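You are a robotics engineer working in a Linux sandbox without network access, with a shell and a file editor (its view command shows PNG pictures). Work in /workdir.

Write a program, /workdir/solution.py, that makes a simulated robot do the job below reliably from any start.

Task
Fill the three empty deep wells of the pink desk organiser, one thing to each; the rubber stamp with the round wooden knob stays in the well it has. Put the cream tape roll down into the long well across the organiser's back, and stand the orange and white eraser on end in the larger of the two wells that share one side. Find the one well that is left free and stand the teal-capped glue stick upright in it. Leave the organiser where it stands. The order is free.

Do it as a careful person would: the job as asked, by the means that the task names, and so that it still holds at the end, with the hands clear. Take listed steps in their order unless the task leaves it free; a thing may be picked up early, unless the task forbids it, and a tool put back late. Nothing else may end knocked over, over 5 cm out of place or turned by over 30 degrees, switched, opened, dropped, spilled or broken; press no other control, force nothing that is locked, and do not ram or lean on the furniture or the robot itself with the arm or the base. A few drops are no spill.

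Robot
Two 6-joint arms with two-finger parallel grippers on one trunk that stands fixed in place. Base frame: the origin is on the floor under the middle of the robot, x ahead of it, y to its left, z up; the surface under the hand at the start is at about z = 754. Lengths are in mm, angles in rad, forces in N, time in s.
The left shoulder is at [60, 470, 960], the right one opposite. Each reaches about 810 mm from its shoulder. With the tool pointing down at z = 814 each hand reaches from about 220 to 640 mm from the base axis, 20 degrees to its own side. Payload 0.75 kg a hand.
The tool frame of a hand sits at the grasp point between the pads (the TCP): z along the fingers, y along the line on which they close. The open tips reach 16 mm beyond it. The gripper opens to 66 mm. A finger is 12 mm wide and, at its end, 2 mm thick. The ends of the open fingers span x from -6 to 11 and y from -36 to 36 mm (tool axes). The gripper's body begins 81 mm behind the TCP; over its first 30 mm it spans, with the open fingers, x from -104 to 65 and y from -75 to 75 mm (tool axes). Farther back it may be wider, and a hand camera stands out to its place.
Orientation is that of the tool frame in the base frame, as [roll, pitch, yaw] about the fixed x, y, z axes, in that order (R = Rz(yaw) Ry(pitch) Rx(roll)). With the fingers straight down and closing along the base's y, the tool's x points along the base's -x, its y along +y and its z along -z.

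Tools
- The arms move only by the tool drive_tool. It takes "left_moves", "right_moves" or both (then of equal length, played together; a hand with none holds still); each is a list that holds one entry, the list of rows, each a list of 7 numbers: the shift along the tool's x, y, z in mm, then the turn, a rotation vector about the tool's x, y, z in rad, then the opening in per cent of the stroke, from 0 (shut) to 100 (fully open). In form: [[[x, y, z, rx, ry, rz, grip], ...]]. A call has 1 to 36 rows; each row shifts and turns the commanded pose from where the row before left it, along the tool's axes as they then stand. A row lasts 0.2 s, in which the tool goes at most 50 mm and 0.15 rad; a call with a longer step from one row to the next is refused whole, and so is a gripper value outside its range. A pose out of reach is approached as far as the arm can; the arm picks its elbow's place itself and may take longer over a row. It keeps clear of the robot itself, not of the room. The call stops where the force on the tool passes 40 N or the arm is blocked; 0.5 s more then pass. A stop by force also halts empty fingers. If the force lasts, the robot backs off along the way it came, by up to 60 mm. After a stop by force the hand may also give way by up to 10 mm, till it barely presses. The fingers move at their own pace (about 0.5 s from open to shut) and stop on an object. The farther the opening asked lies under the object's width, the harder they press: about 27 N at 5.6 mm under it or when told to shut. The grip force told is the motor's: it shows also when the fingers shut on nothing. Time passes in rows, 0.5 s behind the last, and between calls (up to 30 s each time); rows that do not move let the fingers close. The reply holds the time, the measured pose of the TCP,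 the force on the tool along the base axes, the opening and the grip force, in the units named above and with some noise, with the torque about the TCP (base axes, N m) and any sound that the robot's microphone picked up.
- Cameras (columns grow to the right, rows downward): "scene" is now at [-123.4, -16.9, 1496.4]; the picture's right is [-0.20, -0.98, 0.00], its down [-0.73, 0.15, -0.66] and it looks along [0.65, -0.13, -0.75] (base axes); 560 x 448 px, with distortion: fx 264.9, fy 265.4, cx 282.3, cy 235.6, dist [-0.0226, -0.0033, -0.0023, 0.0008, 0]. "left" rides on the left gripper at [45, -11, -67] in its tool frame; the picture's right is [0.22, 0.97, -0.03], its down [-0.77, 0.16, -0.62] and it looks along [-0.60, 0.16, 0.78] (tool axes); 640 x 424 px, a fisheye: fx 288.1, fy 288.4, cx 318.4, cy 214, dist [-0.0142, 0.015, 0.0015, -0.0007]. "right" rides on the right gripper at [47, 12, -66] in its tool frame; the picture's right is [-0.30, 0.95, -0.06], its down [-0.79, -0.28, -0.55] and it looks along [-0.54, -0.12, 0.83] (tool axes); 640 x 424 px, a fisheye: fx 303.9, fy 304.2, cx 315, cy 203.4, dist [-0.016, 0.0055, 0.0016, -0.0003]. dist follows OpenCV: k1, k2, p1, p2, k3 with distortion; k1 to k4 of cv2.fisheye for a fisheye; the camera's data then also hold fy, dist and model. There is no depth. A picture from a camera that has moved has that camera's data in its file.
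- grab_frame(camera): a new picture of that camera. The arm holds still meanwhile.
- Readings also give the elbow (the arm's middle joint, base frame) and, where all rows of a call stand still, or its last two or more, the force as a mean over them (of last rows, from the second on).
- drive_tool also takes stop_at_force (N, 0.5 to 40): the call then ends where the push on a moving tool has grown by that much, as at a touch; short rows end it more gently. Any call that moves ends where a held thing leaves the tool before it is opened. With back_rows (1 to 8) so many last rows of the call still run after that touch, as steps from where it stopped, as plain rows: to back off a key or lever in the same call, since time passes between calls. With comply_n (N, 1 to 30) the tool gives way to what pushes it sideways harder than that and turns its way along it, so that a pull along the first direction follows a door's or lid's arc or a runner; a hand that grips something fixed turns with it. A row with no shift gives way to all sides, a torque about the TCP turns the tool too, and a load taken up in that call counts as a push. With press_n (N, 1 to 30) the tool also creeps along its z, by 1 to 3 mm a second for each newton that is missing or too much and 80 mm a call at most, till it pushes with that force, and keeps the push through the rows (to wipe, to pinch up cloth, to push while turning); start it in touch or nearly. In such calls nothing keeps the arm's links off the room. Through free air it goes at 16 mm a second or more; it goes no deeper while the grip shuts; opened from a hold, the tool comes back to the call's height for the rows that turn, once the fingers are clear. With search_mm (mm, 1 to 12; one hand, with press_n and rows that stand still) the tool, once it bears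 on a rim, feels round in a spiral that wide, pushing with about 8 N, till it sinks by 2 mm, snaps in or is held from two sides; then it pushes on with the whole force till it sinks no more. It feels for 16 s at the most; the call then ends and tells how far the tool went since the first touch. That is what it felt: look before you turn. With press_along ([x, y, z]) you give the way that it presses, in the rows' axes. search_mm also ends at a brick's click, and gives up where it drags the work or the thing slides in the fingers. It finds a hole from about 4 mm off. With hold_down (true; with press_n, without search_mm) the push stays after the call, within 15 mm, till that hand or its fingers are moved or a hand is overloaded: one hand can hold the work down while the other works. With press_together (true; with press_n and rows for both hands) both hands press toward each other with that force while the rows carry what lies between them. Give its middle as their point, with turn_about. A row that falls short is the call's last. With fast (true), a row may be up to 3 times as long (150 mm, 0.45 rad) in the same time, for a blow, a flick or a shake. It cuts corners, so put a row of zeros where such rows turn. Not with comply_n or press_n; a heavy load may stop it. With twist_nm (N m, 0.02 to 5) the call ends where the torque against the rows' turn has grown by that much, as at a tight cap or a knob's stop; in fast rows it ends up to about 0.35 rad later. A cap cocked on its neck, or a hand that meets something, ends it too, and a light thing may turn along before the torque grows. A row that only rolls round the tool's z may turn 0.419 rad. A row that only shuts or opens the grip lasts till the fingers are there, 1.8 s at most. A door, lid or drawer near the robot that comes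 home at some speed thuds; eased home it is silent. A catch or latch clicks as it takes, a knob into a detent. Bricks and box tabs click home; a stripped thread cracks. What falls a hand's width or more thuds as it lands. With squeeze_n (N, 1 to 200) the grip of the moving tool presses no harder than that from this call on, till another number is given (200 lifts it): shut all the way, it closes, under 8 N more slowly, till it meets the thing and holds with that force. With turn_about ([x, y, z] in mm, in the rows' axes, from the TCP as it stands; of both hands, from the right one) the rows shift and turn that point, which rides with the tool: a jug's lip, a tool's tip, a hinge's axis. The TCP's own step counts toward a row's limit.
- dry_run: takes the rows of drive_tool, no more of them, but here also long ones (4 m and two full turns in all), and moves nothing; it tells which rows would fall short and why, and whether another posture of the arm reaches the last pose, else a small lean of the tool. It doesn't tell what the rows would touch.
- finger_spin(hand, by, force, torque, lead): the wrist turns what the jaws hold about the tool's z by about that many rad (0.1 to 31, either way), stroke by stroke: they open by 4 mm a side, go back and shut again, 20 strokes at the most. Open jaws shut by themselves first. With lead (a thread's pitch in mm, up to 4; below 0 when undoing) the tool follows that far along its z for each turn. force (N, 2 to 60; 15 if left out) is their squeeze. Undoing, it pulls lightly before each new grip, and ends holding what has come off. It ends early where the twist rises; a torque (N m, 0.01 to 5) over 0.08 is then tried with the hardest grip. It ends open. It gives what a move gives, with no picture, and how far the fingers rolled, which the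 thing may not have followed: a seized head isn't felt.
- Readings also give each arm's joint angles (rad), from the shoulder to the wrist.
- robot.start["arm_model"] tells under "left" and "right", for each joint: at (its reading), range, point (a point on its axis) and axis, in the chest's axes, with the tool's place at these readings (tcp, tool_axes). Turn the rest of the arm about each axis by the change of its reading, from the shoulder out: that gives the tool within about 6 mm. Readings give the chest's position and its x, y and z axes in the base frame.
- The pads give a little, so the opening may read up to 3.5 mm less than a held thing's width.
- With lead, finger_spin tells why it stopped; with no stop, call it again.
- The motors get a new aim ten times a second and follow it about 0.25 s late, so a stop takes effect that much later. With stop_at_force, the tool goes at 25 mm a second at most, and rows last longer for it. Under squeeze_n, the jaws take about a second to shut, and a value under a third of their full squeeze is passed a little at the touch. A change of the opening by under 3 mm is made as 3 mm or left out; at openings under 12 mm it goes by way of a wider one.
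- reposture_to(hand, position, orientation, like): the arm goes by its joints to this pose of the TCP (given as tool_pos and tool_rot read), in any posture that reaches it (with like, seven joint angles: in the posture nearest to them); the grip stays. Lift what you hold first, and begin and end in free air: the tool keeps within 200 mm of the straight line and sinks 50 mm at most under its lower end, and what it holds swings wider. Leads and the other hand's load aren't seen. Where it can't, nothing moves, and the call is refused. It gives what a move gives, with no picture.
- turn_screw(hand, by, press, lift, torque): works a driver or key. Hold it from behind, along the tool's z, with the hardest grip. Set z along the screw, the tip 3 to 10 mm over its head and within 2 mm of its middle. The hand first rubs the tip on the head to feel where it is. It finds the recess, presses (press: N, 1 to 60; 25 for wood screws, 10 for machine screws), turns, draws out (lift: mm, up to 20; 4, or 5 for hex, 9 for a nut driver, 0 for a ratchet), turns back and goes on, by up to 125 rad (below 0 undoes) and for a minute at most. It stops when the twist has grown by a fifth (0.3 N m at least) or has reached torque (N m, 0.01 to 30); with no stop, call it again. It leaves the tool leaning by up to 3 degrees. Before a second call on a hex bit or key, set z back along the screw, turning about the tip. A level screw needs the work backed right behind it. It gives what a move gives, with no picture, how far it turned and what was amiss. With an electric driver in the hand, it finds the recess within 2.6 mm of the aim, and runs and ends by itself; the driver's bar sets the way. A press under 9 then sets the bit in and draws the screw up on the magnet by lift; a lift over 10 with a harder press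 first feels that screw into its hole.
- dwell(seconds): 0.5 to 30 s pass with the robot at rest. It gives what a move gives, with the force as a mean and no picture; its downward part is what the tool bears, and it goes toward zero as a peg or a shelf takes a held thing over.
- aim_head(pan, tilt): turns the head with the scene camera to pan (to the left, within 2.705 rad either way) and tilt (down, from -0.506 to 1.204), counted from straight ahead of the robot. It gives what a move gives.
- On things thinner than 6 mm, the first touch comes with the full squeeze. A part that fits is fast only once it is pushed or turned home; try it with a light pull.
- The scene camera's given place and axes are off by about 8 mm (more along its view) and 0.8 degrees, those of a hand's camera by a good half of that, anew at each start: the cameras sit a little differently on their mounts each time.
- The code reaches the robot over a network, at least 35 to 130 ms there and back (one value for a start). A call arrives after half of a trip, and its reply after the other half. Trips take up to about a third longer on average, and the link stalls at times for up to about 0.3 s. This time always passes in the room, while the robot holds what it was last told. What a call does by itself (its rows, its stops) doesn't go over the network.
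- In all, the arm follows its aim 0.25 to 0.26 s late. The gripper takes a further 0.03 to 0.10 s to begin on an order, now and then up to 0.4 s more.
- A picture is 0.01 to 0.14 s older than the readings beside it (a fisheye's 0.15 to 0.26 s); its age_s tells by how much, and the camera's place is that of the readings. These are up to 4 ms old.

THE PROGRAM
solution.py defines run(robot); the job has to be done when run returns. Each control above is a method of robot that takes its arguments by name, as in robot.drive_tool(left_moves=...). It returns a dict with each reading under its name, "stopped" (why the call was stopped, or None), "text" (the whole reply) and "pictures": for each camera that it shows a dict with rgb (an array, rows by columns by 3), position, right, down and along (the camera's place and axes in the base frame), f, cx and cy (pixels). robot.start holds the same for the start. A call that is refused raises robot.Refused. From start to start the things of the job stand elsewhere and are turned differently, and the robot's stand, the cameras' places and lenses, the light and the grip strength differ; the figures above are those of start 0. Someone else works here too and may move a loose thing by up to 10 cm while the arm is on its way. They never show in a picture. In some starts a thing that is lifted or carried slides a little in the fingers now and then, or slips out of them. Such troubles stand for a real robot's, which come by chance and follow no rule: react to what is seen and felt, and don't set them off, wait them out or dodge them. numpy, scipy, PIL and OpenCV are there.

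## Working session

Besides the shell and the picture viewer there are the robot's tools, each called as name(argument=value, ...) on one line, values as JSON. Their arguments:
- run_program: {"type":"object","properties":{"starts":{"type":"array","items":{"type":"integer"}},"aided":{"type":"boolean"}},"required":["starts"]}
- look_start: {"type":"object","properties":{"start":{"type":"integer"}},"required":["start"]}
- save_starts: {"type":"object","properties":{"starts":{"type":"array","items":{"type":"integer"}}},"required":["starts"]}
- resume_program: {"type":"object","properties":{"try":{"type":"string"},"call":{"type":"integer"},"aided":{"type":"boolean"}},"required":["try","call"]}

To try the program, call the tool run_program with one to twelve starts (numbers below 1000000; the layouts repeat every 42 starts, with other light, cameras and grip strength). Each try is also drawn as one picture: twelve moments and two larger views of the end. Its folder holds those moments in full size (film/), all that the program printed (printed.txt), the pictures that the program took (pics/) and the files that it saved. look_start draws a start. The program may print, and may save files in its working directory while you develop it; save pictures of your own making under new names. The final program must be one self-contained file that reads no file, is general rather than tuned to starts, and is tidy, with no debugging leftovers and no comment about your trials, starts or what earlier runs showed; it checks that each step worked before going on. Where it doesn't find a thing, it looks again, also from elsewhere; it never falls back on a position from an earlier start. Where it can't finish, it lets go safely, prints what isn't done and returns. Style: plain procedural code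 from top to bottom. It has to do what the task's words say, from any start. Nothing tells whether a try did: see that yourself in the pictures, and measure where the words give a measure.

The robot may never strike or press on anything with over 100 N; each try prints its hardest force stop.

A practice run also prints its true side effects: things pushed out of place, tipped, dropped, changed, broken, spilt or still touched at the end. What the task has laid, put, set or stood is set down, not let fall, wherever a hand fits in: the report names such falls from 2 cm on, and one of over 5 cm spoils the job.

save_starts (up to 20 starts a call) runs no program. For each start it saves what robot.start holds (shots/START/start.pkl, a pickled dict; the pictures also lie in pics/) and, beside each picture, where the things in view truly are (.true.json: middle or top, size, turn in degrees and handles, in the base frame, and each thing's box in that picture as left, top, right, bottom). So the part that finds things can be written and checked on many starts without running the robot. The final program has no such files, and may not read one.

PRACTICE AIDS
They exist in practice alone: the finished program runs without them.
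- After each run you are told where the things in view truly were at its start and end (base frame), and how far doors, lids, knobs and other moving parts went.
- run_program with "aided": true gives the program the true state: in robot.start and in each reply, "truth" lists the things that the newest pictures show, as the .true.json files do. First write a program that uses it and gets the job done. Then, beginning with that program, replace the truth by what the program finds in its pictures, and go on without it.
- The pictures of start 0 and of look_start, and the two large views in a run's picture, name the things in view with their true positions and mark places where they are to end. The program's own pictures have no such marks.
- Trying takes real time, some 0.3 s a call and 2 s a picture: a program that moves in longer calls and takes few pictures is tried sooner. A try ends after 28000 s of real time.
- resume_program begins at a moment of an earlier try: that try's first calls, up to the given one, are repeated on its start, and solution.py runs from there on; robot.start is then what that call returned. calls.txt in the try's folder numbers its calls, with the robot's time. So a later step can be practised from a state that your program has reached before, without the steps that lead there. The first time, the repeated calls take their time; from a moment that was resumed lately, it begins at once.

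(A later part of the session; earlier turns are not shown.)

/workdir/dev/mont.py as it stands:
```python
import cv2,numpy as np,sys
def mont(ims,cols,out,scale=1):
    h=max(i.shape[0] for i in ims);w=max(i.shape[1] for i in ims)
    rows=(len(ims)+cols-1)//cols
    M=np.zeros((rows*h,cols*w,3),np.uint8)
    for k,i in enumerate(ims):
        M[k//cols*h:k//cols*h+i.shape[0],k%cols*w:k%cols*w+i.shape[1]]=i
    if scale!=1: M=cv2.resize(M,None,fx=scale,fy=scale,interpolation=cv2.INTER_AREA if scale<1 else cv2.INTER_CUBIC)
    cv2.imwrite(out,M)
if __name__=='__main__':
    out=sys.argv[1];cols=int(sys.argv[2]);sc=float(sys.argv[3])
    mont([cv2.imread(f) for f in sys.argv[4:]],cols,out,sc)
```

View /workdir/dev/m1.png

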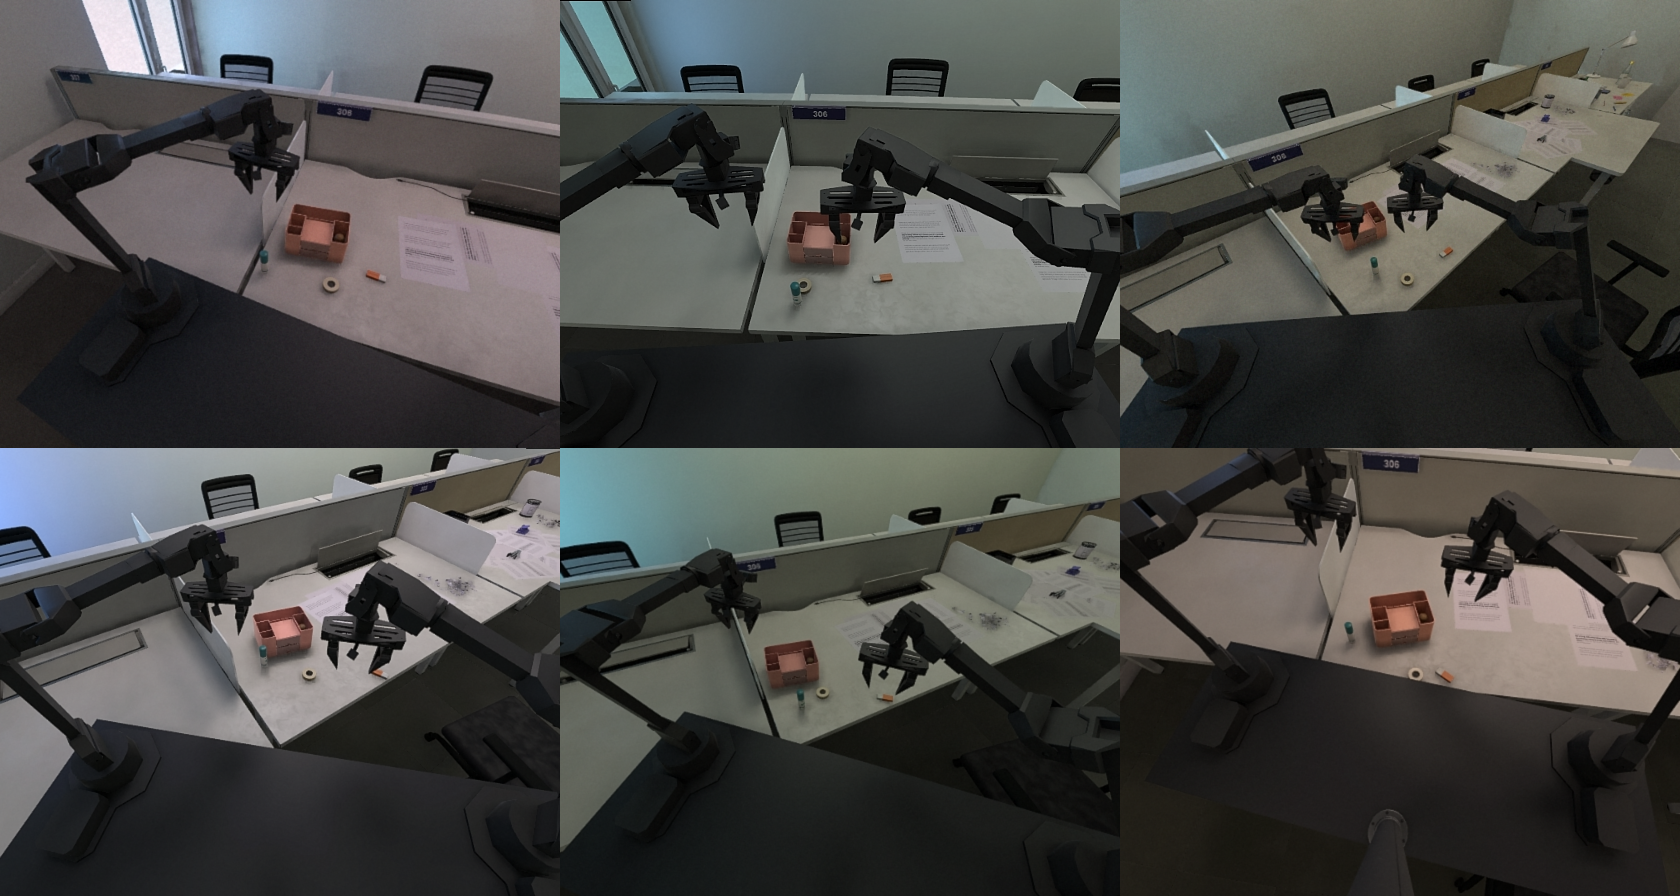

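View /workdir/dev/m2.png

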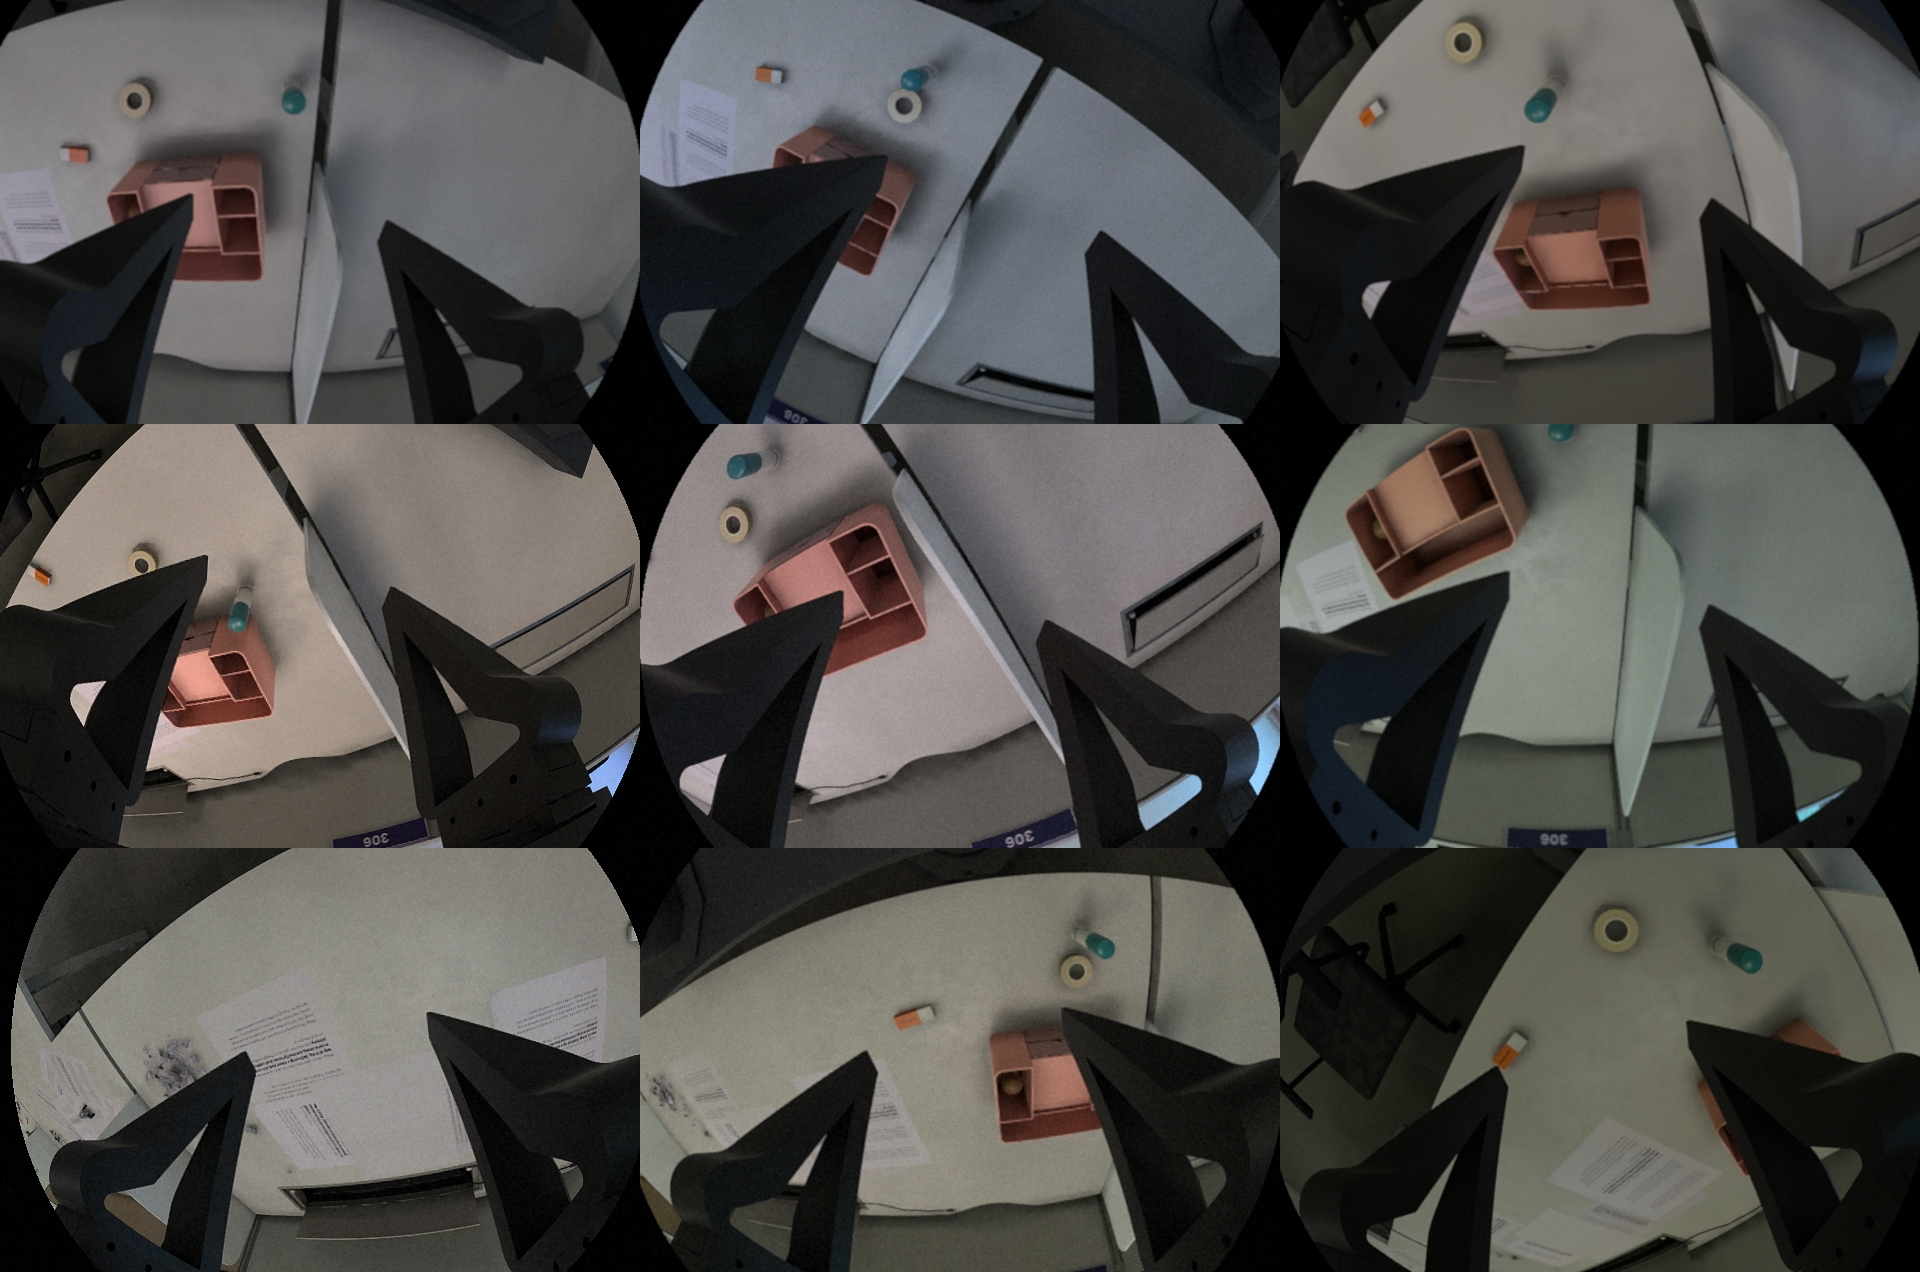

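save_starts(starts=[40,41,42,43,44,84,85,1000,1001,1002,5003,5004,70005,70006,123457,999999])

```text
shots/40: start.pkl, pics/000_scene.true.json, pics/000_right.true.json, pics/000_left.true.json
shots/41: start.pkl, pics/000_scene.true.json, pics/000_right.true.json, pics/000_left.true.json
shots/42: start.pkl, pics/000_scene.true.json, pics/000_right.true.json, pics/000_left.true.json
shots/43: start.pkl, pics/000_scene.true.json, pics/000_right.true.json, pics/000_left.true.json
shots/44: start.pkl, pics/000_scene.true.json, pics/000_right.true.json, pics/000_left.true.json
shots/84: start.pkl, pics/000_scene.true.json, pics/000_right.true.json, pics/000_left.true.json
shots/85: start.pkl, pics/000_scene.true.json, pics/000_right.true.json, pics/000_left.true.json
shots/1000: start.pkl, pics/000_scene.true.json, pics/000_right.true.json, pics/000_left.true.json
shots/1001: start.pkl, pics/000_scene.true.json, pics/000_right.true.json, pics/000_left.true.json
shots/1002: start.pkl, pics/000_scene.true.json, pics/000_right.true.json, pics/000_left.true.json
shots/5003: start.pkl, pics/000_scene.true.json, pics/000_right.true.json, pics/000_left.true.json
shots/5004: start.pkl, pics/000_scene.true.json, pics/000_right.true.json, pics/000_left.true.json
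shots/70005: start.pkl, pics/000_scene.true.json, pics/000_right.true.json, pics/000_left.true.json
shots/70006: start.pkl, pics/000_scene.true.json, pics/000_right.true.json, pics/000_left.true.json
shots/123457: start.pkl, pics/000_scene.true.json, pics/000_right.true.json, pics/000_left.true.json
shots/999999: start.pkl, pics/000_scene.true.json, pics/000_right.true.json, pics/000_left.true.json
```

```bash
cd /workdir; cat > dev/tr.py <<'E'
import json,pickle,numpy as np,os,glob
def starts(): return sorted(int(s) for s in os.listdir('/workdir/shots'))
def truth(s):
    T={}
    for c in ('scene','left','right'):
        for t in json.load(open(f'/workdir/shots/{s}/pics/000_{c}.true.json'))['things']:
            T.setdefault(t['name'],t)
    return T
def start(s): return pickle.load(open(f'/workdir/shots/{s}/start.pkl','rb'))
if __name__=='__main__':
    names={}
    rel={}
    for s in starts():
        T=truth(s);d=start(s)
        for n,t in T.items(): names.setdefault(n,set()).add((tuple(t.get('size',[])),t.get('tilt')))
        o=T['desk organiser'];a=np.radians(o['yaw']);R=np.array([[np.cos(a),np.sin(a)],[-np.sin(a),np.cos(a)]])
        f=lambda n:np.round(R@(np.array(T[n].get('centre',T[n].get('top'))[:2])-o['centre'][:2])).astype(int).tolist() if n in T else None
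        for n in T:
            if 'well' in n or 'stamp' in n or 'tray' in n: rel.setdefault(n,[]).append(f(n)+[T[n].get('centre',T[n].get('top'))[2]-o['foot_top_z'][0]])
        g=lambda n:[int(x) for x in T[n]['centre'][:2]]
        print(s,g('desk organiser'),int(o['yaw']),int(o['foot_top_z'][0]),'T',g('tape roll'),f('tape roll'),'G',g('glue stick'),f('glue stick'),'E',g('eraser'),f('eraser'))
    print(names)
    for n in rel: print(n,np.mean(rel[n],0),np.std(rel[n],0),len(rel[n]))
E
python3 dev/tr.py
```

```text
0 [568, 57] -95 754 T [286, 107] [-25, -285] G [446, 67] [1, -122] E [441, -141] [208, -109]
1 [506, 173] -80 756 T [352, 74] [71, -169] G [320, 284] [-142, -164] E [443, -49] [208, -101]
2 [545, 10] -97 742 T [384, 68] [-38, -167] G [330, 84] [-47, -222] E [400, -180] [206, -121]
3 [600, 146] -66 744 T [335, -47] [69, -321] G [374, 73] [-25, -236] E [455, -220] [275, -281]
4 [534, 129] -84 753 T [361, 162] [-51, -169] G [423, 140] [-23, -109] E [296, -10] [113, -251]
5 [507, 18] -89 754 T [379, 10] [6, -128] G [273, 142] [-128, -232] E [311, -190] [205, -200]
6 [451, -6] -83 743 T [273, -115] [86, -190] G [250, 206] [-235, -174] E [382, -200] [184, -92]
7 [591, 85] -66 746 T [462, 17] [10, -146] G [364, 172] [-172, -172] E [349, -139] [106, -312]
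8 [460, 32] -79 757 T [271, 117] [-120, -169] G [319, 47] [-42, -136] E [265, -85] [78, -214]
9 [673, 151] -62 752 T [507, 26] [32, -205] G [526, 195] [-108, -109] E [557, -225] [278, -279]
10 [556, -37] -83 746 T [335, -92] [28, -226] G [274, -20] [-51, -278] E [349, -314] [250, -239]
11 [536, 23] -74 743 T [313, -34] [-7, -230] G [387, 32] [-50, -141] E [414, -67] [53, -142]
12 [601, 52] -104 743 T [279, -37] [164, -291] G [284, 77] [52, -314] E [287, -167] [288, -252]
13 [548, -2] -84 745 T [422, -14] [-1, -127] G [307, 112] [-139, -228] E [397, -161] [142, -167]
14 [508, 368] -59 758 T [430, 211] [94, -148] G [346, 265] [5, -192] E [479, -24] [321, -227]
15 [542, -37] -85 751 T [307, -15] [-42, -232] G [385, 238] [-288, -132] E [382, -214] [162, -175]
16 [537, 69] -91 750 T [260, 60] [14, -277] G [440, 198] [-127, -99] E [378, -191] [263, -154]
17 [418, 106] -66 744 T [233, 14] [9, -206] G [319, 260] [-181, -28] E [257, -80] [104, -223]
18 [454, 60] -99 748 T [311, 135] [-52, -153] G [220, 96] [1, -237] E [263, -166] [253, -153]
19 [494, -58] -97 745 T [215, -32] [8, -280] G [292, 68] [-100, -216] E [260, -213] [182, -213]
20 [494, 134] -67 754 T [357, 62] [13, -154] G [316, 183] [-115, -145] E [339, -53] [112, -216]
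21 [529, 43] -108 749 T [336, -15] [115, -166] G [408, 62] [19, -121] E [390, -106] [185, -86]
22 [120, 1000] 9 760 T [167, 748] [7, -256] G [111, 812] [-38, -184] E [429, 774] [270, -272]
23 [538, -59] -88 746 T [343, 50] [-116, -191] G [405, 187] [-250, -124] E [232, -235] [165, -312]Traceback (most recent call last):
  File "/workdir/dev/tr.py", line 16, in <module>
    o=T['desk organiser'];a=np.radians(o['yaw']);R=np.array([[np.cos(a),np.sin(a)],[-np.sin(a),np.cos(a)]])
      ~^^^^^^^^^^^^^^^^^^
KeyError: 'desk organiser'
```

```bash
cd /workdir; sed -i "s/        o=T\['desk organiser'\];/        if 'desk organiser' not in T: print(s,'no org',{n:t.get('centre') for n,t in T.items()}); continue\n        o=T['desk organiser'];/; s/g=lambda n:\[int(x) for x in T\[n\]\['centre'\]\[:2\]\]/g=lambda n:[int(x) for x in T[n]['centre'][:2]] if n in T else None/" dev/tr.py; python3 dev/tr.py | tail -n +25; python3 -c "
import sys; sys.path.insert(0,'dev')
from tr import *
print(start(22)['text'])
"
```

```text
24 no org {'tape roll': [218.0, 711.0, 766.0], 'glue stick': [116.0, 796.0, 807.0], 'pink organiser small well': None, 'eraser': [351.0, 718.0, 764.0], 'pink organiser square well': None}
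25 [538, 98] -106 745 T [285, 160] [10, -260] G [382, 113] [29, -154] E [336, -102] [248, -139]
26 [480, 22] -91 756 T [273, 15] [11, -207] G [296, 173] [-148, -187] E [325, -40] [65, -154]
27 [590, -107] -108 742 T [460, -96] [30, -127] G [301, 70] [-79, -330] E [374, -167] [124, -187]
28 [532, 34] -109 741 T [399, 114] [-32, -152] G [407, 224] [-139, -180] E [384, -178] [249, -71]
29 [546, 60] -100 745 T [282, 97] [9, -266] G [304, 177] [-73, -259] E [365, -181] [269, -136]
30 [460, 44] -70 743 T [348, -112] [108, -159] G [240, 31] [-63, -211] E [327, -187] [172, -204]
31 [527, 7] -113 742 T [349, -79] [149, -130] G [266, 104] [13, -278] E [435, -137] [168, -28]
32 [511, 178] -85 757 T [313, 11] [149, -212] G [245, 255] [-100, -258] E [401, 60] [108, -120]
33 [501, -41] -91 740 T [358, -72] [33, -142] G [348, 192] [-230, -157] E [269, -100] [63, -231]
34 [470, 132] -96 757 T [319, 185] [-37, -156] G [396, 265] [-125, -87] E [265, 49] [104, -195]
35 [506, -16] -108 741 T [274, 102] [-41, -257] G [238, 201] [-124, -322] E [318, -195] [228, -123]
36 [504, 15] -76 741 T [386, -13] [-1, -121] G [439, 196] [-191, -19] E [326, -267] [231, -241]
37 [517, 142] -91 752 T [393, 70] [74, -123] G [408, 260] [-116, -111] E [254, -129] [276, -258]
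38 [531, 58] -113 749 T [370, 65] [56, -151] G [253, 132] [41, -285] E [237, -13] [180, -243]
39 [413, 65] -107 759 T [239, -11] [124, -144] G [263, 165] [-52, -173] E [278, -155] [250, -65]
40 [498, 105] -101 743 T [308, -14] [153, -164] G [329, 153] [-15, -175] E [288, -177] [317, -152]
41 [585, -14] -98 754 T [460, -53] [56, -118] G [332, 119] [-96, -269] E [410, -148] [157, -155]
42 [568, 56] -95 754 T [286, 107] [-26, -285] G [446, 67] [0, -122] E [441, -141] [207, -109]
43 [506, 173] -80 756 T [352, 74] [71, -169] G [320, 284] [-142, -164] E [443, -49] [208, -101]
44 [545, 11] -97 742 T [384, 68] [-37, -167] G [330, 84] [-46, -222] E [400, -180] [207, -121]
84 [568, 56] -95 754 T [286, 107] [-26, -285] G [446, 67] [0, -122] E [441, -141] [207, -109]
85 [506, 173] -80 756 T [352, 74] [71, -169] G [320, 284] [-142, -164] E [443, -49] [208, -101]
1000 [470, 132] -96 757 T [319, 185] [-37, -156] G [396, 265] [-125, -87] E [265, 49] [104, -195]
1001 [506, -16] -108 741 T [274, 102] [-41, -257] G [238, 200] [-123, -322] E [318, -195] [228, -123]
1002 [504, 15] -76 741 T [386, -13] [-1, -121] G [439, 196] [-191, -19] E [326, -267] [231, -241]
5003 [507, 18] -89 754 T [379, 10] [6, -128] G [273, 142] [-128, -232] E [311, -190] [205, -200]
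5004 [451, -6] -83 743 T [273, -115] [86, -190] G [250, 206] [-235, -174] E [382, -201] [185, -92]
70005 [501, -40] -91 740 T [358, -72] [34, -142] G [348, 192] [-229, -157] E [269, -100] [64, -231]
70006 [470, 132] -96 757 T [319, 185] [-37, -156] G [396, 265] [-125, -87] E [265, 49] [104, -195]
123457 [494, -58] -97 745 T [215, -32] [8, -280] G [292, 68] [-100, -216] E [260, -212] [181, -213]
999999 [529, 43] -108 749 T [336, -15] [115, -166] G [408, 62] [19, -121] E [390, -106] [185, -86]
{'tape roll': {((50.0, 50.0, 16.0), 0)}, 'glue stick': {((25.0, 24.0, 97.0), 0)}, 'pink organiser small well': {((45.0, 36.0), None)}, 'eraser': {((62.0, 22.0, 12.0), 0)}, 'upper drawer of the pink organiser': {((), None)}, 'lower drawer of the pink organiser': {((), None)}, 'desk organiser': {((200.0, 148.0, 100.0), 0)}, 'rubber stamp': {((62.0, 32.0, 78.0), 0)}, 'printed sheet': {((), None)}, 'pink organiser square well': {((45.0, 51.0), None)}, 'pink organiser long well': {((188.0, 45.0), None)}}
pink organiser small well [-73.58181818 -52.38181818   4.        ] [0.56216818 0.67395465 0.        ] 55
rubber stamp [ 72.94339623 -21.98113208  43.        ] [0.45204334 0.6865436  0.        ] 53
pink organiser square well [-73.5  -4.5   4. ] [0.5 0.5 0. ] 2
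pink organiser long well [ 1. 48.  4.] [0. 0. 0.] 1
time_s: 0.0
left_tool_pos: [68.3, 831.9, 1080.0]
left_tool_rot: [-3.129, 0.0, -3.14]
left_force: [0.3, 0.8, 1.0]
left_torque: [-0.02, -0.03, 0.02]
left_grip_width: 66.0
left_grasp_force: 0.1
left_joint angles: [-1.548, 0.019, 0.0, 1.482, 0.0, 1.653, -1.546]
left_elbow: [62.0, 534.9, 1259.1]
right_tool_pos: [395.6, -469.3, 1036.3]
right_tool_rot: [3.14, -0.009, -3.14]
right_force: [-0.1, -1.0, -0.3]
right_torque: [0.01, 0.02, -0.03]
right_grip_width: 66.0
right_grasp_force: 0.2
right_joint angles: [0.002, -0.07, 0.0, 1.731, 0.002, 1.489, -0.002]
right_elbow: [98.9, -470.0, 1262.8]
chest position: [-0.1, 0.0, 960.1]
chest axes: [[1.0, 0.0, 0.0], [0.0, 1.0, 0.0], [0.0, 0.0, 1.0]]
head pan, tilt: [1.084, 0.581]
```

```bash
cd /workdir; python3 dev/mont.py dev/m1.png 2 1 shots/{22,24}/pics/000_scene.png shots/{22,24}/pics/000_left.png; python3 -c "
import sys; sys.path.insert(0,'dev')
from tr import *
print(truth(24)); 
for s in starts()[:42]:
    d=start(s); print(s,d['left_tool_pos'],d['right_tool_pos'],d['head pan, tilt'],d['pictures']['scene']['position'],d['pictures']['scene']['f'],d['pictures']['left']['f'],d['pictures']['right']['f'])
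"
```

```text
{'tape roll': {'name': 'tape roll', 'centre': [218.0, 711.0, 766.0], 'size': [50.0, 50.0, 16.0], 'yaw': 92.0, 'tilt': 0, 'foot_top_z': [758.0, 774.0], 'box': [333, 280, 347, 293]}, 'glue stick': {'name': 'glue stick', 'centre': [116.0, 796.0, 807.0], 'size': [25.0, 24.0, 97.0], 'yaw': 132.0, 'tilt': 0, 'foot_top_z': [758.0, 855.0], 'box': [303, 256, 311, 279]}, 'pink organiser small well': {'name': 'pink organiser small well', 'top': [152.0, 877.0, 762.0], 'size': [45.0, 36.0], 'yaw': 3.0}, 'eraser': {'name': 'eraser', 'centre': [351.0, 718.0, 764.0], 'size': [62.0, 22.0, 12.0], 'yaw': -172.0, 'tilt': 0, 'foot_top_z': [758.0, 770.0], 'box': [363, 274, 380, 284]}, 'pink organiser square well': {'name': 'pink organiser square well', 'top': [149.0, 925.0, 762.0], 'size': [45.0, 51.0], 'yaw': 3.0}}
0 [318.8, 155.4, 1066.4] [270.9, -103.6, 1074.5] [-0.199, 0.846] [-123.4  -16.9 1496.4] 264.9 288.1 303.9
1 [316.4, 274.2, 1095.1] [395.5, -469.6, 1036.3] [0.408, 0.819] [-127.2   34.5 1498.8] 274.6 316.9 283.0
2 [308.9, 174.9, 1114.8] [280.2, -77.1, 1086.9] [-0.073, 0.796] [-119.    -6.4 1500.7] 285.8 320.2 304.7
3 [321.1, 149.7, 1029.8] [347.6, -67.5, 1028.1] [-0.08, 0.812] [-120.    -7.  1499.3] 222.6 306.7 298.9
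4 [418.3, 376.3, 1069.3] [288.2, -37.6, 1069.0] [0.302, 0.969] [-133.1   23.1 1486.3] 268.9 279.9 283.6
5 [321.1, 149.6, 1039.6] [335.2, -114.1, 1039.7] [0.045, 0.953] [-123.8    3.7 1480.9] 279.2 323.1 284.1
6 [275.9, 89.0, 1080.7] [317.4, -157.4, 1066.3] [-0.086, 0.892] [-124.7   -7.1 1492.6] 312.9 292.1 279.0
7 [333.1, 253.7, 1081.1] [348.4, -64.3, 1029.7] [-0.056, 0.963] [-129.2   -4.3 1486.8] 253.9 301.8 292.6
8 [299.7, 189.0, 1090.1] [333.0, -120.3, 1042.4] [0.429, 0.86] [-130.1   35.2 1495.2] 243.7 299.8 311.3
9 [346.3, 235.0, 1081.9] [281.3, -71.8, 1077.5] [0.152, 0.873] [-124.2   12.7 1494. ] 266.9 307.0 288.5
10 [284.1, 60.5, 1058.8] [316.3, -159.3, 1094.8] [-0.489, 0.778] [-128.4  -41.8 1502.2] 282.1 308.9 295.2
11 [322.8, 146.2, 1060.9] [335.3, -112.2, 1029.2] [0.072, 1.04] [-134.8    5.2 1481. ] 232.7 289.4 300.7
12 [330.1, 129.8, 1048.8] [270.8, -104.4, 1091.2] [-0.312, 0.972] [-133.5  -23.8 1486.2] 216.4 319.6 324.0
13 [318.2, 155.9, 1031.0] [338.0, -104.5, 1030.0] [0.141, 0.953] [-129.2   11.1 1487.6] 275.4 273.1 292.2
14 [375.0, 451.8, 1067.2] [290.4, 1.1, 1042.4] [0.295, 0.796] [-122.7   25.7 1500.6] 239.1 300.4 317.5
15 [323.7, 144.3, 1036.6] [336.4, -109.2, 1035.1] [0.005, 0.979] [-1.3010e+02  4.0000e-01  1.4857e+03] 241.3 317.2 272.5
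16 [367.8, 198.6, 1036.9] [285.0, -52.5, 1060.3] [-0.141, 0.892] [-125.2  -11.6 1492.6] 236.4 295.2 286.3
17 [380.9, 291.6, 1079.6] [347.9, -67.0, 1027.6] [0.232, 1.108] [-141.6   15.5 1476.3] 242.7 294.2 287.1
18 [304.6, 181.7, 1113.0] [281.2, -73.1, 1077.7] [0.07, 0.949] [-128.4    5.6 1487.9] 246.0 309.3 287.8
19 [329.9, 129.5, 1030.2] [263.0, -120.7, 1068.8] [0.175, 1.063] [-137.4   12.3 1479.4] 267.0 286.2 309.5
20 [319.5, 311.3, 1162.5] [287.7, -32.7, 1038.2] [0.18, 1.018] [-134.2   13.3 1482.6] 304.3 298.5 306.2
21 [301.2, 187.9, 1087.7] [278.5, -81.1, 1065.7] [0.227, 1.005] [-133.9   16.8 1483.5] 279.0 294.7 313.3
22 [68.3, 831.9, 1080.0] [395.6, -469.3, 1036.3] [1.084, 0.581] [-160.8   87.2 1520.2] 254.8 280.2 286.4
23 [268.8, 109.6, 1079.0] [331.8, -121.9, 1031.1] [0.112, 0.909] [-126.     9.  1491.1] 290.1 306.9 280.2
24 [310.5, 393.3, 1132.6] [395.5, -470.6, 1036.4] [1.321, 0.607] [-183.    93.8 1518.1] 265.9 294.1 310.1
25 [327.3, 261.5, 1111.7] [286.8, -42.2, 1063.1] [-0.159, 0.991] [-132.   -12.  1484.6] 245.8 292.8 313.1
26 [303.4, 183.2, 1087.4] [277.3, -86.2, 1089.8] [0.185, 0.955] [-129.9   14.4 1487.4] 264.3 283.1 285.8
27 [331.2, 126.6, 1028.1] [311.6, -169.3, 1098.8] [0.094, 0.876] [-123.9    7.9 1493.7] 287.4 293.0 304.5
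28 [302.5, 184.1, 1100.4] [279.0, -80.1, 1060.1] [-0.009, 0.698] [-1.1390e+02 -8.0000e-01  1.5096e+03] 239.1 291.0 305.8
29 [305.8, 179.1, 1126.7] [337.6, -106.6, 1029.2] [0.016, 0.97] [-1.2970e+02  1.2000e+00  1.4862e+03] 253.1 295.6 301.3
30 [269.6, 108.7, 1066.4] [368.8, -196.8, 1028.5] [0.133, 0.902] [-125.7   10.8 1491.7] 292.4 296.2 304.6
31 [319.5, 153.9, 1027.3] [317.5, -157.5, 1065.7] [0.164, 1.045] [-135.9   11.8 1480.6] 257.7 299.1 305.5
32 [440.4, 399.3, 1065.1] [290.1, 0.2, 1041.0] [-0.019, 0.953] [-128.4   -1.5 1487.6] 285.8 295.9 320.4
33 [363.0, 208.5, 1054.2] [319.7, -152.3, 1057.4] [0.279, 0.993] [-134.2   20.9 1484.4] 257.7 301.5 289.2
34 [366.4, 394.2, 1138.9] [289.8, 3.4, 1040.6] [0.257, 0.92] [-128.9   20.5 1490.1] 290.4 295.0 290.8
35 [315.2, 162.4, 1050.4] [274.2, -96.8, 1076.5] [0.201, 0.89] [-126.    16.4 1492.7] 282.4 299.6 277.1
36 [322.8, 146.2, 1047.9] [276.1, -89.9, 1065.9] [0.014, 0.719] [-1.1490e+02  1.3000e+00  1.5076e+03] 289.3 308.2 313.1
37 [381.3, 307.1, 1105.6] [348.3, -65.9, 1035.7] [0.045, 0.913] [-125.9    3.6 1490.7] 301.7 274.7 309.7
38 [357.3, 217.1, 1034.6] [350.2, -55.7, 1032.3] [-0.202, 0.86] [-124.3  -17.  1495.1] 310.2 270.5 322.9
39 [294.3, 197.6, 1118.1] [343.0, -87.9, 1043.5] [0.171, 0.955] [-129.8   13.4 1487.4] 280.1 291.9 299.8
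40 [361.0, 211.4, 1028.4] [287.5, -40.5, 1066.9] [0.136, 0.81] [-120.4   11.8 1499.5] 293.2 280.6 321.9
41 [324.2, 144.2, 1063.7] [272.9, -98.1, 1073.5] [-0.12, 0.77] [-118.1  -10.7 1503.1] 250.7 271.1 319.0
```

View /workdir/dev/m1.png

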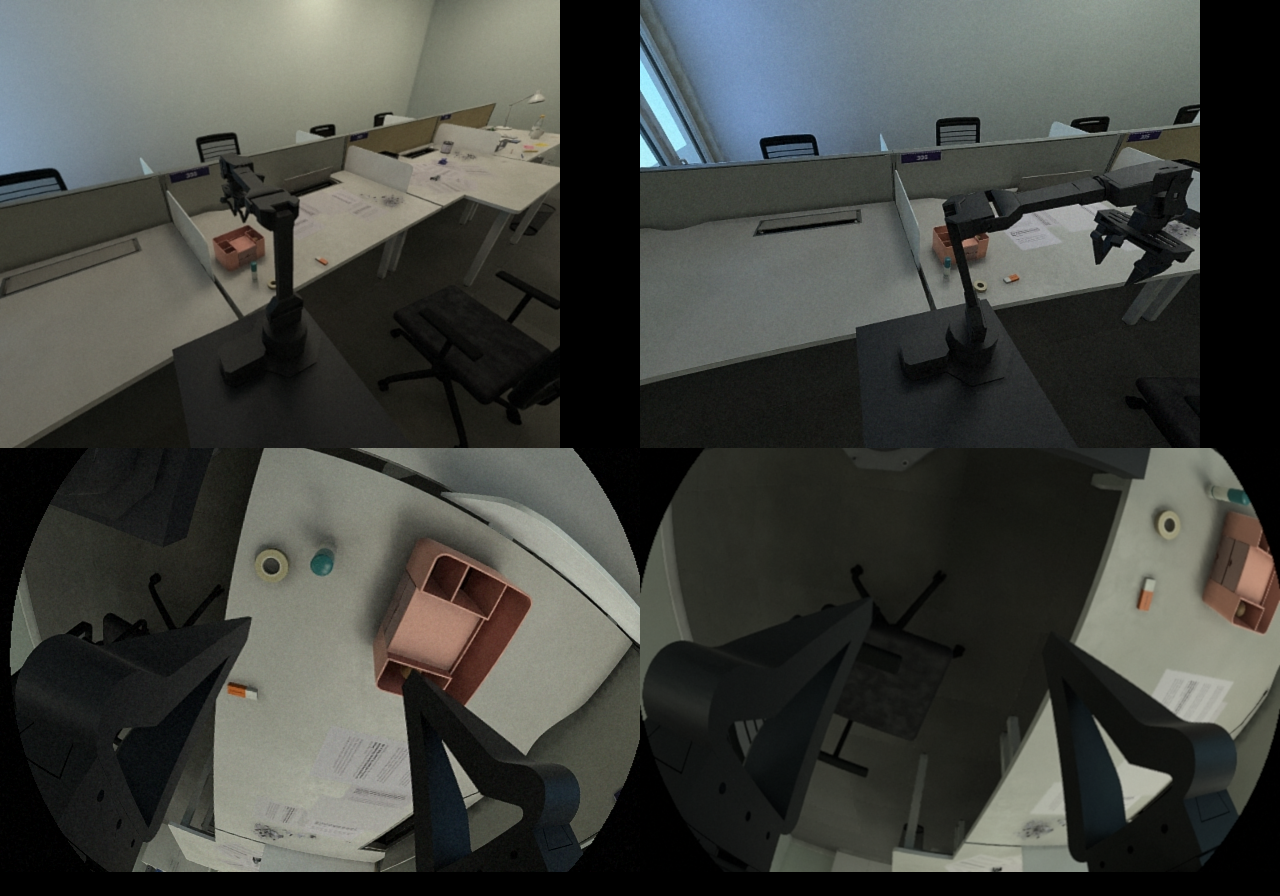

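```bash
cd /workdir; cat > dev/reach.py <<'E'
from tr import *
for s in range(42):
    T=truth(s)
    w=T.get('pink organiser small well');a=np.radians(w['yaw']);R=np.array([[np.cos(a),-np.sin(a)],[np.sin(a),np.cos(a)]])
    c=np.array(w['top'][:2])-R@[-73.5,-52.4]
    P={'sm':c+R@[-73.5,-52.4],'sq':c+R@[-73.5,-4.5],'lgL':c+R@[-55,48],'lgR':c+R@[55,48],'T':T['tape roll']['centre'][:2],'G':T['glue stick']['centre'][:2],'E':T['eraser']['centre'][:2]}
    print(s,' '.join(f"{k} {np.hypot(p[0]-60,p[1]-470):.0f}/{np.hypot(p[0]-60,p[1]+470):.0f}" for k,p in P.items()))
E
cd dev; python3 reach.py; cd ..
cat > solution.py <<'E'
import numpy as np, pickle, time, os, sys
from scipy.spatial.transform import Rotation as Rot
def pose(r,h):
    return np.array(r[h+'_tool_pos'],float), Rot.from_euler('xyz',r[h+'_tool_rot']).as_matrix()
def run(robot):
    print(os.getcwd(), sys.version, os.cpu_count(), [a for a in dir(robot) if not a.startswith('_')])
    r=robot.start
    def show(tag,r):
        print(tag,r['time_s'],r['left_tool_pos'],r['left_tool_rot'],r['left_force'],r['left_grip_width'],r['stopped'],list(r.get('pictures',{})))
    show('start',r)
    r=robot.drive_tool(left_moves=[[[0,0,0,0,0,0,100]]]);show('zero',r)
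    print(r['text']); print(list(r))
    for i in range(3):
        r=robot.drive_tool(left_moves=[[[0,0,0,0,0,0,100]]]);show('zero',r)
    r=robot.drive_tool(left_moves=[[[-40,0,0,0,0,0,100]]*3]);show('x+120',r)
    for i in range(2):
        r=robot.drive_tool(left_moves=[[[0,0,0,0,0,0,100]]]);show('zero',r)
    for i in range(6):
        r=robot.drive_tool(left_moves=[[[0,2,0,0,0,0,100]]]);show('y+2',r)
    for i in range(6):
        r=robot.drive_tool(left_moves=[[[0,-2,0,0,0,0,100]]]);show('y-2',r)
    for i in range(6):
        r=robot.drive_tool(left_moves=[[[0,0,2,0,0,0,100]]]);show('z-2',r)
    for i in range(8):
        r=robot.drive_tool(left_moves=[[[0,0,-2,0,0,0,100]]]);show('z+2',r)
    r=robot.drive_tool(left_moves=[[[40,0,0,0,0,0,100]]*3]);show('x-120',r)
    r=robot.dwell(seconds=2);show('dwell',r)
    r=robot.grab_frame(camera='left');print(r['text']);print(list(r))
    r=robot.dry_run(left_moves=[[[-400,0,0,0,0,0,100]]]);print(r)
    r=robot.reposture_to(hand='left',position=[400,250,1050],orientation=[3.1416,0,2.0]);show('repost',r);print(r['text'])
    r=robot.drive_tool(left_moves=[[[0,0,0,0,0,0,100]]]);show('zero',r)
    r=robot.aim_head(pan=0.2,tilt=0.9);print(r['text'],list(r.get('pictures',{})))
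E
```

```text
0 sm 571/760 sq 613/787 lgL 668/804 lgR 726/722 T 428/620 G 558/661 E 720/503
1 sm 447/802 sq 484/833 lgL 537/855 lgR 608/780 T 492/617 G 320/798 E 645/569
2 sm 583/712 sq 623/738 lgL 678/754 lgR 739/672 T 516/628 G 471/616 E 734/447
3 sm 540/806 sq 568/848 lgL 616/886 lgR 703/842 T 586/505 G 506/627 E 795/467
4 sm 496/785 sq 534/815 lgL 587/837 lgR 656/762 T 431/700 G 491/710 E 535/517
5 sm 546/685 sq 581/714 lgL 633/735 lgR 708/659 T 560/576 G 391/648 E 706/376
6 sm 526/625 sq 552/656 lgL 599/680 lgR 688/609 T 623/414 G 325/702 E 743/420
7 sm 567/753 sq 591/795 lgL 637/835 lgR 728/795 T 606/631 G 426/710 E 674/439
8 sm 504/656 sq 530/689 lgL 576/714 lgR 666/647 T 411/624 G 496/578 E 592/436
9 sm 601/850 sq 629/894 lgL 677/937 lgR 764/905 T 630/668 G 541/812 E 854/554
10 sm 618/662 sq 648/698 lgL 697/729 lgR 781/671 T 626/467 G 535/498 E 836/328
11 sm 563/684 sq 588/722 lgL 634/756 lgR 725/704 T 564/504 G 547/599 E 643/536
12 sm 608/791 sq 653/813 lgL 709/824 lgR 750/734 T 552/485 G 452/591 E 676/379
13 sm 589/685 sq 621/720 lgL 672/747 lgR 752/684 T 604/582 G 435/632 E 715/457
14 sm 371/947 sq 408/986 lgL 462/1020 lgR 532/966 T 452/775 G 352/789 E 648/612
15 sm 610/656 sq 642/691 lgL 691/720 lgR 773/657 T 544/518 G 399/779 E 756/411
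16 sm 536/746 sq 575/774 lgL 630/792 lgR 695/712 T 456/566 G 467/769 E 734/423
17 sm 424/682 sq 440/719 lgL 480/749 lgR 579/691 T 488/514 G 333/775 E 584/437
18 sm 483/706 sq 524/725 lgL 578/732 lgR 640/638 T 419/655 G 407/588 E 668/366
19 sm 596/628 sq 633/655 lgL 685/672 lgR 757/592 T 525/465 G 464/586 E 712/326
20 sm 459/743 sq 483/781 lgL 528/814 lgR 620/760 T 505/609 G 385/701 E 593/502
21 sm 559/745 sq 604/762 lgL 660/766 lgR 702/669 T 558/532 G 536/636 E 664/491
22 sm 467/1407 sq 514/1454 lgL 569/1509 lgR 596/1530 T 298/1223 G 346/1283 E 478/1298
23 sm 623/642 sq 655/676 lgL 705/703 lgR 786/638 T 506/592 G 446/742 E 726/291
24 sm 417/1350 sq 464/1398 lgL 519/1452 lgR 557/1470 T 288/1192 G 331/1267 E 382/1223
25 sm 531/791 sq 577/808 lgL 633/812 lgR 671/714 T 383/669 G 481/666 E 635/460
26 sm 525/675 sq 560/702 lgL 612/719 lgR 687/638 T 502/530 G 379/685 E 575/505
27 sm 704/675 sq 747/700 lgL 802/716 lgR 853/633 T 693/548 G 467/591 E 710/436
28 sm 566/740 sq 612/757 lgL 667/761 lgR 709/663 T 492/675 G 425/776 E 724/436
29 sm 554/758 sq 598/780 lgL 653/792 lgR 705/702 T 434/609 G 381/691 E 719/420
30 sm 496/653 sq 515/691 lgL 556/722 lgR 654/668 T 649/459 G 474/532 E 709/389
31 sm 584/721 sq 630/735 lgL 686/737 lgR 724/637 T 620/486 G 420/610 E 713/502
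32 sm 451/817 sq 491/845 lgL 546/863 lgR 609/781 T 524/543 G 284/748 E 533/630
33 sm 585/637 sq 619/667 lgL 670/689 lgR 748/615 T 619/497 G 400/722 E 607/425
34 sm 448/772 sq 490/791 lgL 546/799 lgR 602/705 T 385/704 G 394/808 E 468/558
35 sm 579/683 sq 623/701 lgL 678/707 lgR 729/612 T 426/611 G 323/694 E 713/377
36 sm 546/661 sq 571/698 lgL 617/729 lgR 708/672 T 583/561 G 468/766 E 784/335
37 sm 479/797 sq 521/822 lgL 576/836 lgR 634/750 T 520/634 G 406/809 E 630/392
38 sm 556/765 sq 602/777 lgL 658/777 lgR 689/675 T 510/618 G 389/632 E 514/490
39 sm 455/700 sq 498/711 lgL 553/708 lgR 607/605 T 513/493 G 366/667 E 662/383
40 sm 490/771 sq 534/789 lgL 590/795 lgR 639/699 T 544/519 G 416/679 E 686/371
41 sm 630/722 sq 671/749 lgL 726/768 lgR 785/689 T 658/578 G 444/649 E 710/476
```

run_program(starts=[1], aided=true)

```text
start 1: the program ran to its end; ended at 36 s after 40 calls; force stops 0; side effects: none; picture: runs/004_start1/film.png
truly, at the start (base frame, mm): tape roll middle [352.0, 74.0, 764.0], turned 18.0 degrees; glue stick middle [320.0, 284.0, 804.0], turned 86.0 degrees; pink organiser small well top [441.0, 236.0, 760.0], turned -80.0 degrees; eraser middle [443.0, -49.0, 762.0], turned -91.0 degrees; upper drawer of the pink organiser middle [473.0, 167.0, 812.0], slid to 0.0 (shut 0.0, open 72.0); desk organiser middle [506.0, 173.0, 806.0], turned -80.0 degrees; lower drawer of the pink organiser middle [473.0, 167.0, 772.0], slid to 0.0 (shut 0.0, open 72.0); printed sheet middle [579.0, -648.0, 756.0], its own corners [[419.0, -562.0, 756.0], [444.0, -770.0, 756.0], [739.0, -734.0, 756.0], [714.0, -526.0, 756.0]], 100% lying open; rubber stamp middle [497.0, 97.0, 799.0], turned 10.0 degrees; printed sheet middle [739.0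, -503.0, 756.0], its own corners [[579.0, -417.0, 756.0], [604.0, -625.0, 757.0], [899.0, -589.0, 763.0], [874.0, -381.0, 756.0]], 100% lying open
truly, at the end (base frame, mm): tape roll middle [352.0, 74.0, 764.0], turned 18.0 degrees; glue stick middle [320.0, 284.0, 804.0], turned 86.0 degrees; pink organiser small well top [441.0, 236.0, 760.0], turned -80.0 degrees; eraser middle [443.0, -49.0, 762.0], turned -91.0 degrees; upper drawer of the pink organiser middle [473.0, 167.0, 812.0], slid to 0.0 (shut 0.0, open 72.0); desk organiser middle [506.0, 173.0, 806.0], turned -80.0 degrees; lower drawer of the pink organiser middle [473.0, 167.0, 772.0], slid to 0.0 (shut 0.0, open 72.0); rubber stamp middle [497.0, 97.0, 799.0], turned 10.0 degrees; printed sheet middle [579.0, -648.0, 756.0], its own corners [[419.0, -562.0, 756.0], [444.0, -770.0, 756.0], [739.0, -734.0, 756.0], [714.0, -526.0, 756.0]], 100% lying open; printed sheet middle [739.0, -503.0, 756.0], its own corners [[579.0, -417.0, 756.0], [604.0, -625.0, 757.0], [899.0, -589.0, 763.0], [874.0, -381.0, 756.0]], 100% lying open
truly, parts that move: upper drawer of the pink organiser slides from 0 (shut) to 72 (open) mm: 0 at the start, 0 to 0 on the way, 0 at the end; lower drawer of the pink organiser slides from 0 (shut) to 72 (open) mm: 0 at the start, 0 to 0 on the way, 0 at the end
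-0.98, -0.18, 0.0], 'now': 0.0, 'shut_open': [0.0, 72.0]}, {'name': 'printed sheet', 'centre': [579.0, -648.0, 756.0], 'corners': [[739.0, -734.0, 756.0], [714.0, -526.0, 756.0], [419.0, -562.0, 756.0], [444.0, -770.0, 756.0]], 'top_z': 756.0, 'own_corners': [[419.0, -562.0, 756.0], [444.0, -770.0, 756.0], [739.0, -734.0, 756.0], [714.0, -526.0, 756.0]], 'lies_open': 1.0}, {'name': 'rubber stamp', 'centre': [497.0, 97.0, 799.0], 'size': [62.0, 32.0, 78.0], 'yaw': 10.0, 'tilt': 0, 'foot_top_z': [760.0, 838.0], 'handles': [[497.0, 97.0, 821.0]]}, {'name': 'printed sheet', 'centre': [739.0, -503.0, 756.0], 'corners': [[899.0, -589.0, 763.0], [874.0, -381.0, 756.0], [579.0, -417.0, 756.0], [604.0, -625.0, 757.0]], 'top_z': 763.0, 'own_corners': [[579.0, -417.0, 756.0], [604.0, -625.0, 757.0], [899.0, -589.0, 763.0], [874.0, -381.0, 756.0]], 'lies_open': 1.0}], 'pictures': {}}
repost 34.1 [396.3, 251.1, 1045.0] [-3.129, -0.019, 2.0] [-13.1, 7.7, -5.1] 65.9 None []
time_s: 34.1
left_tool_pos: [396.3, 251.1, 1045.0]
left_tool_rot: [-3.129, -0.019, 2.0]
left_force: [-13.1, 7.7, -5.1]
left_torque: [0.27, 0.39, 0.07]
left_grip_width: 65.9
left_grasp_force: 0.1
left_joint angles: [0.578, 0.157, 0.0, 1.422, 0.0, 1.585, -0.565]
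left_elbow: [149.2, 412.0, 1246.9]
right_tool_pos: [395.7, -469.6, 1036.3]
right_tool_rot: [3.14, -0.007, -3.14]
right_force: [1.9, -0.5, 3.6]
right_torque: [0.01, 0.32, 0.04]
right_grip_width: 65.9
right_grasp_force: 0.1
right_joint angles: [0.0, -0.07, 0.0, 1.731, 0.002, 1.489, -0.003]
right_elbow: [97.9, -470.1, 1262.8]
chest position: [-0.1, 0.0, 959.9]
chest axes: [[1.0, 0.0, 0.0], [0.0, 1.0, 0.0], [0.0, 0.0, 1.0]]
head pan, tilt: [0.408, 0.819]
zero 35.0 [396.6, 251.0, 1044.7] [-3.129, -0.019, 1.997] [-13.2, 6.9, -4.1] 65.9 None []
time_s: 36.2
left_tool_pos: [396.6, 251.0, 1044.7]
left_tool_rot: [-3.129, -0.019, 1.997]
left_force: [-13.3, 7.3, -5.0]
left_torque: [0.28, 0.35, 0.05]
left_grip_width: 65.9
left_grasp_force: 0.1
left_joint angles: [0.578, 0.157, 0.0, 1.421, 0.0, 1.585, -0.569]
left_elbow: [149.2, 412.0, 1246.9]
right_tool_pos: [395.7, -469.5, 1036.3]
right_tool_rot: [3.14, -0.007, -3.14]
right_force: [2.6, -0.7, 3.2]
right_torque: [0.03, 0.38, 0.02]
right_grip_width: 65.9
right_grasp_force: 0.1
right_joint angles: [0.0, -0.07, 0.0, 1.731, 0.002, 1.489, -0.003]
right_elbow: [97.9, -470.1, 1262.8]
chest position: [-0.1, 0.0, 959.9]
chest axes: [[1.0, 0.0, 0.0], [0.0, 1.0, 0.0], [0.0, 0.0, 1.0]]
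head pan, tilt: [0.201, 0.901] []
```

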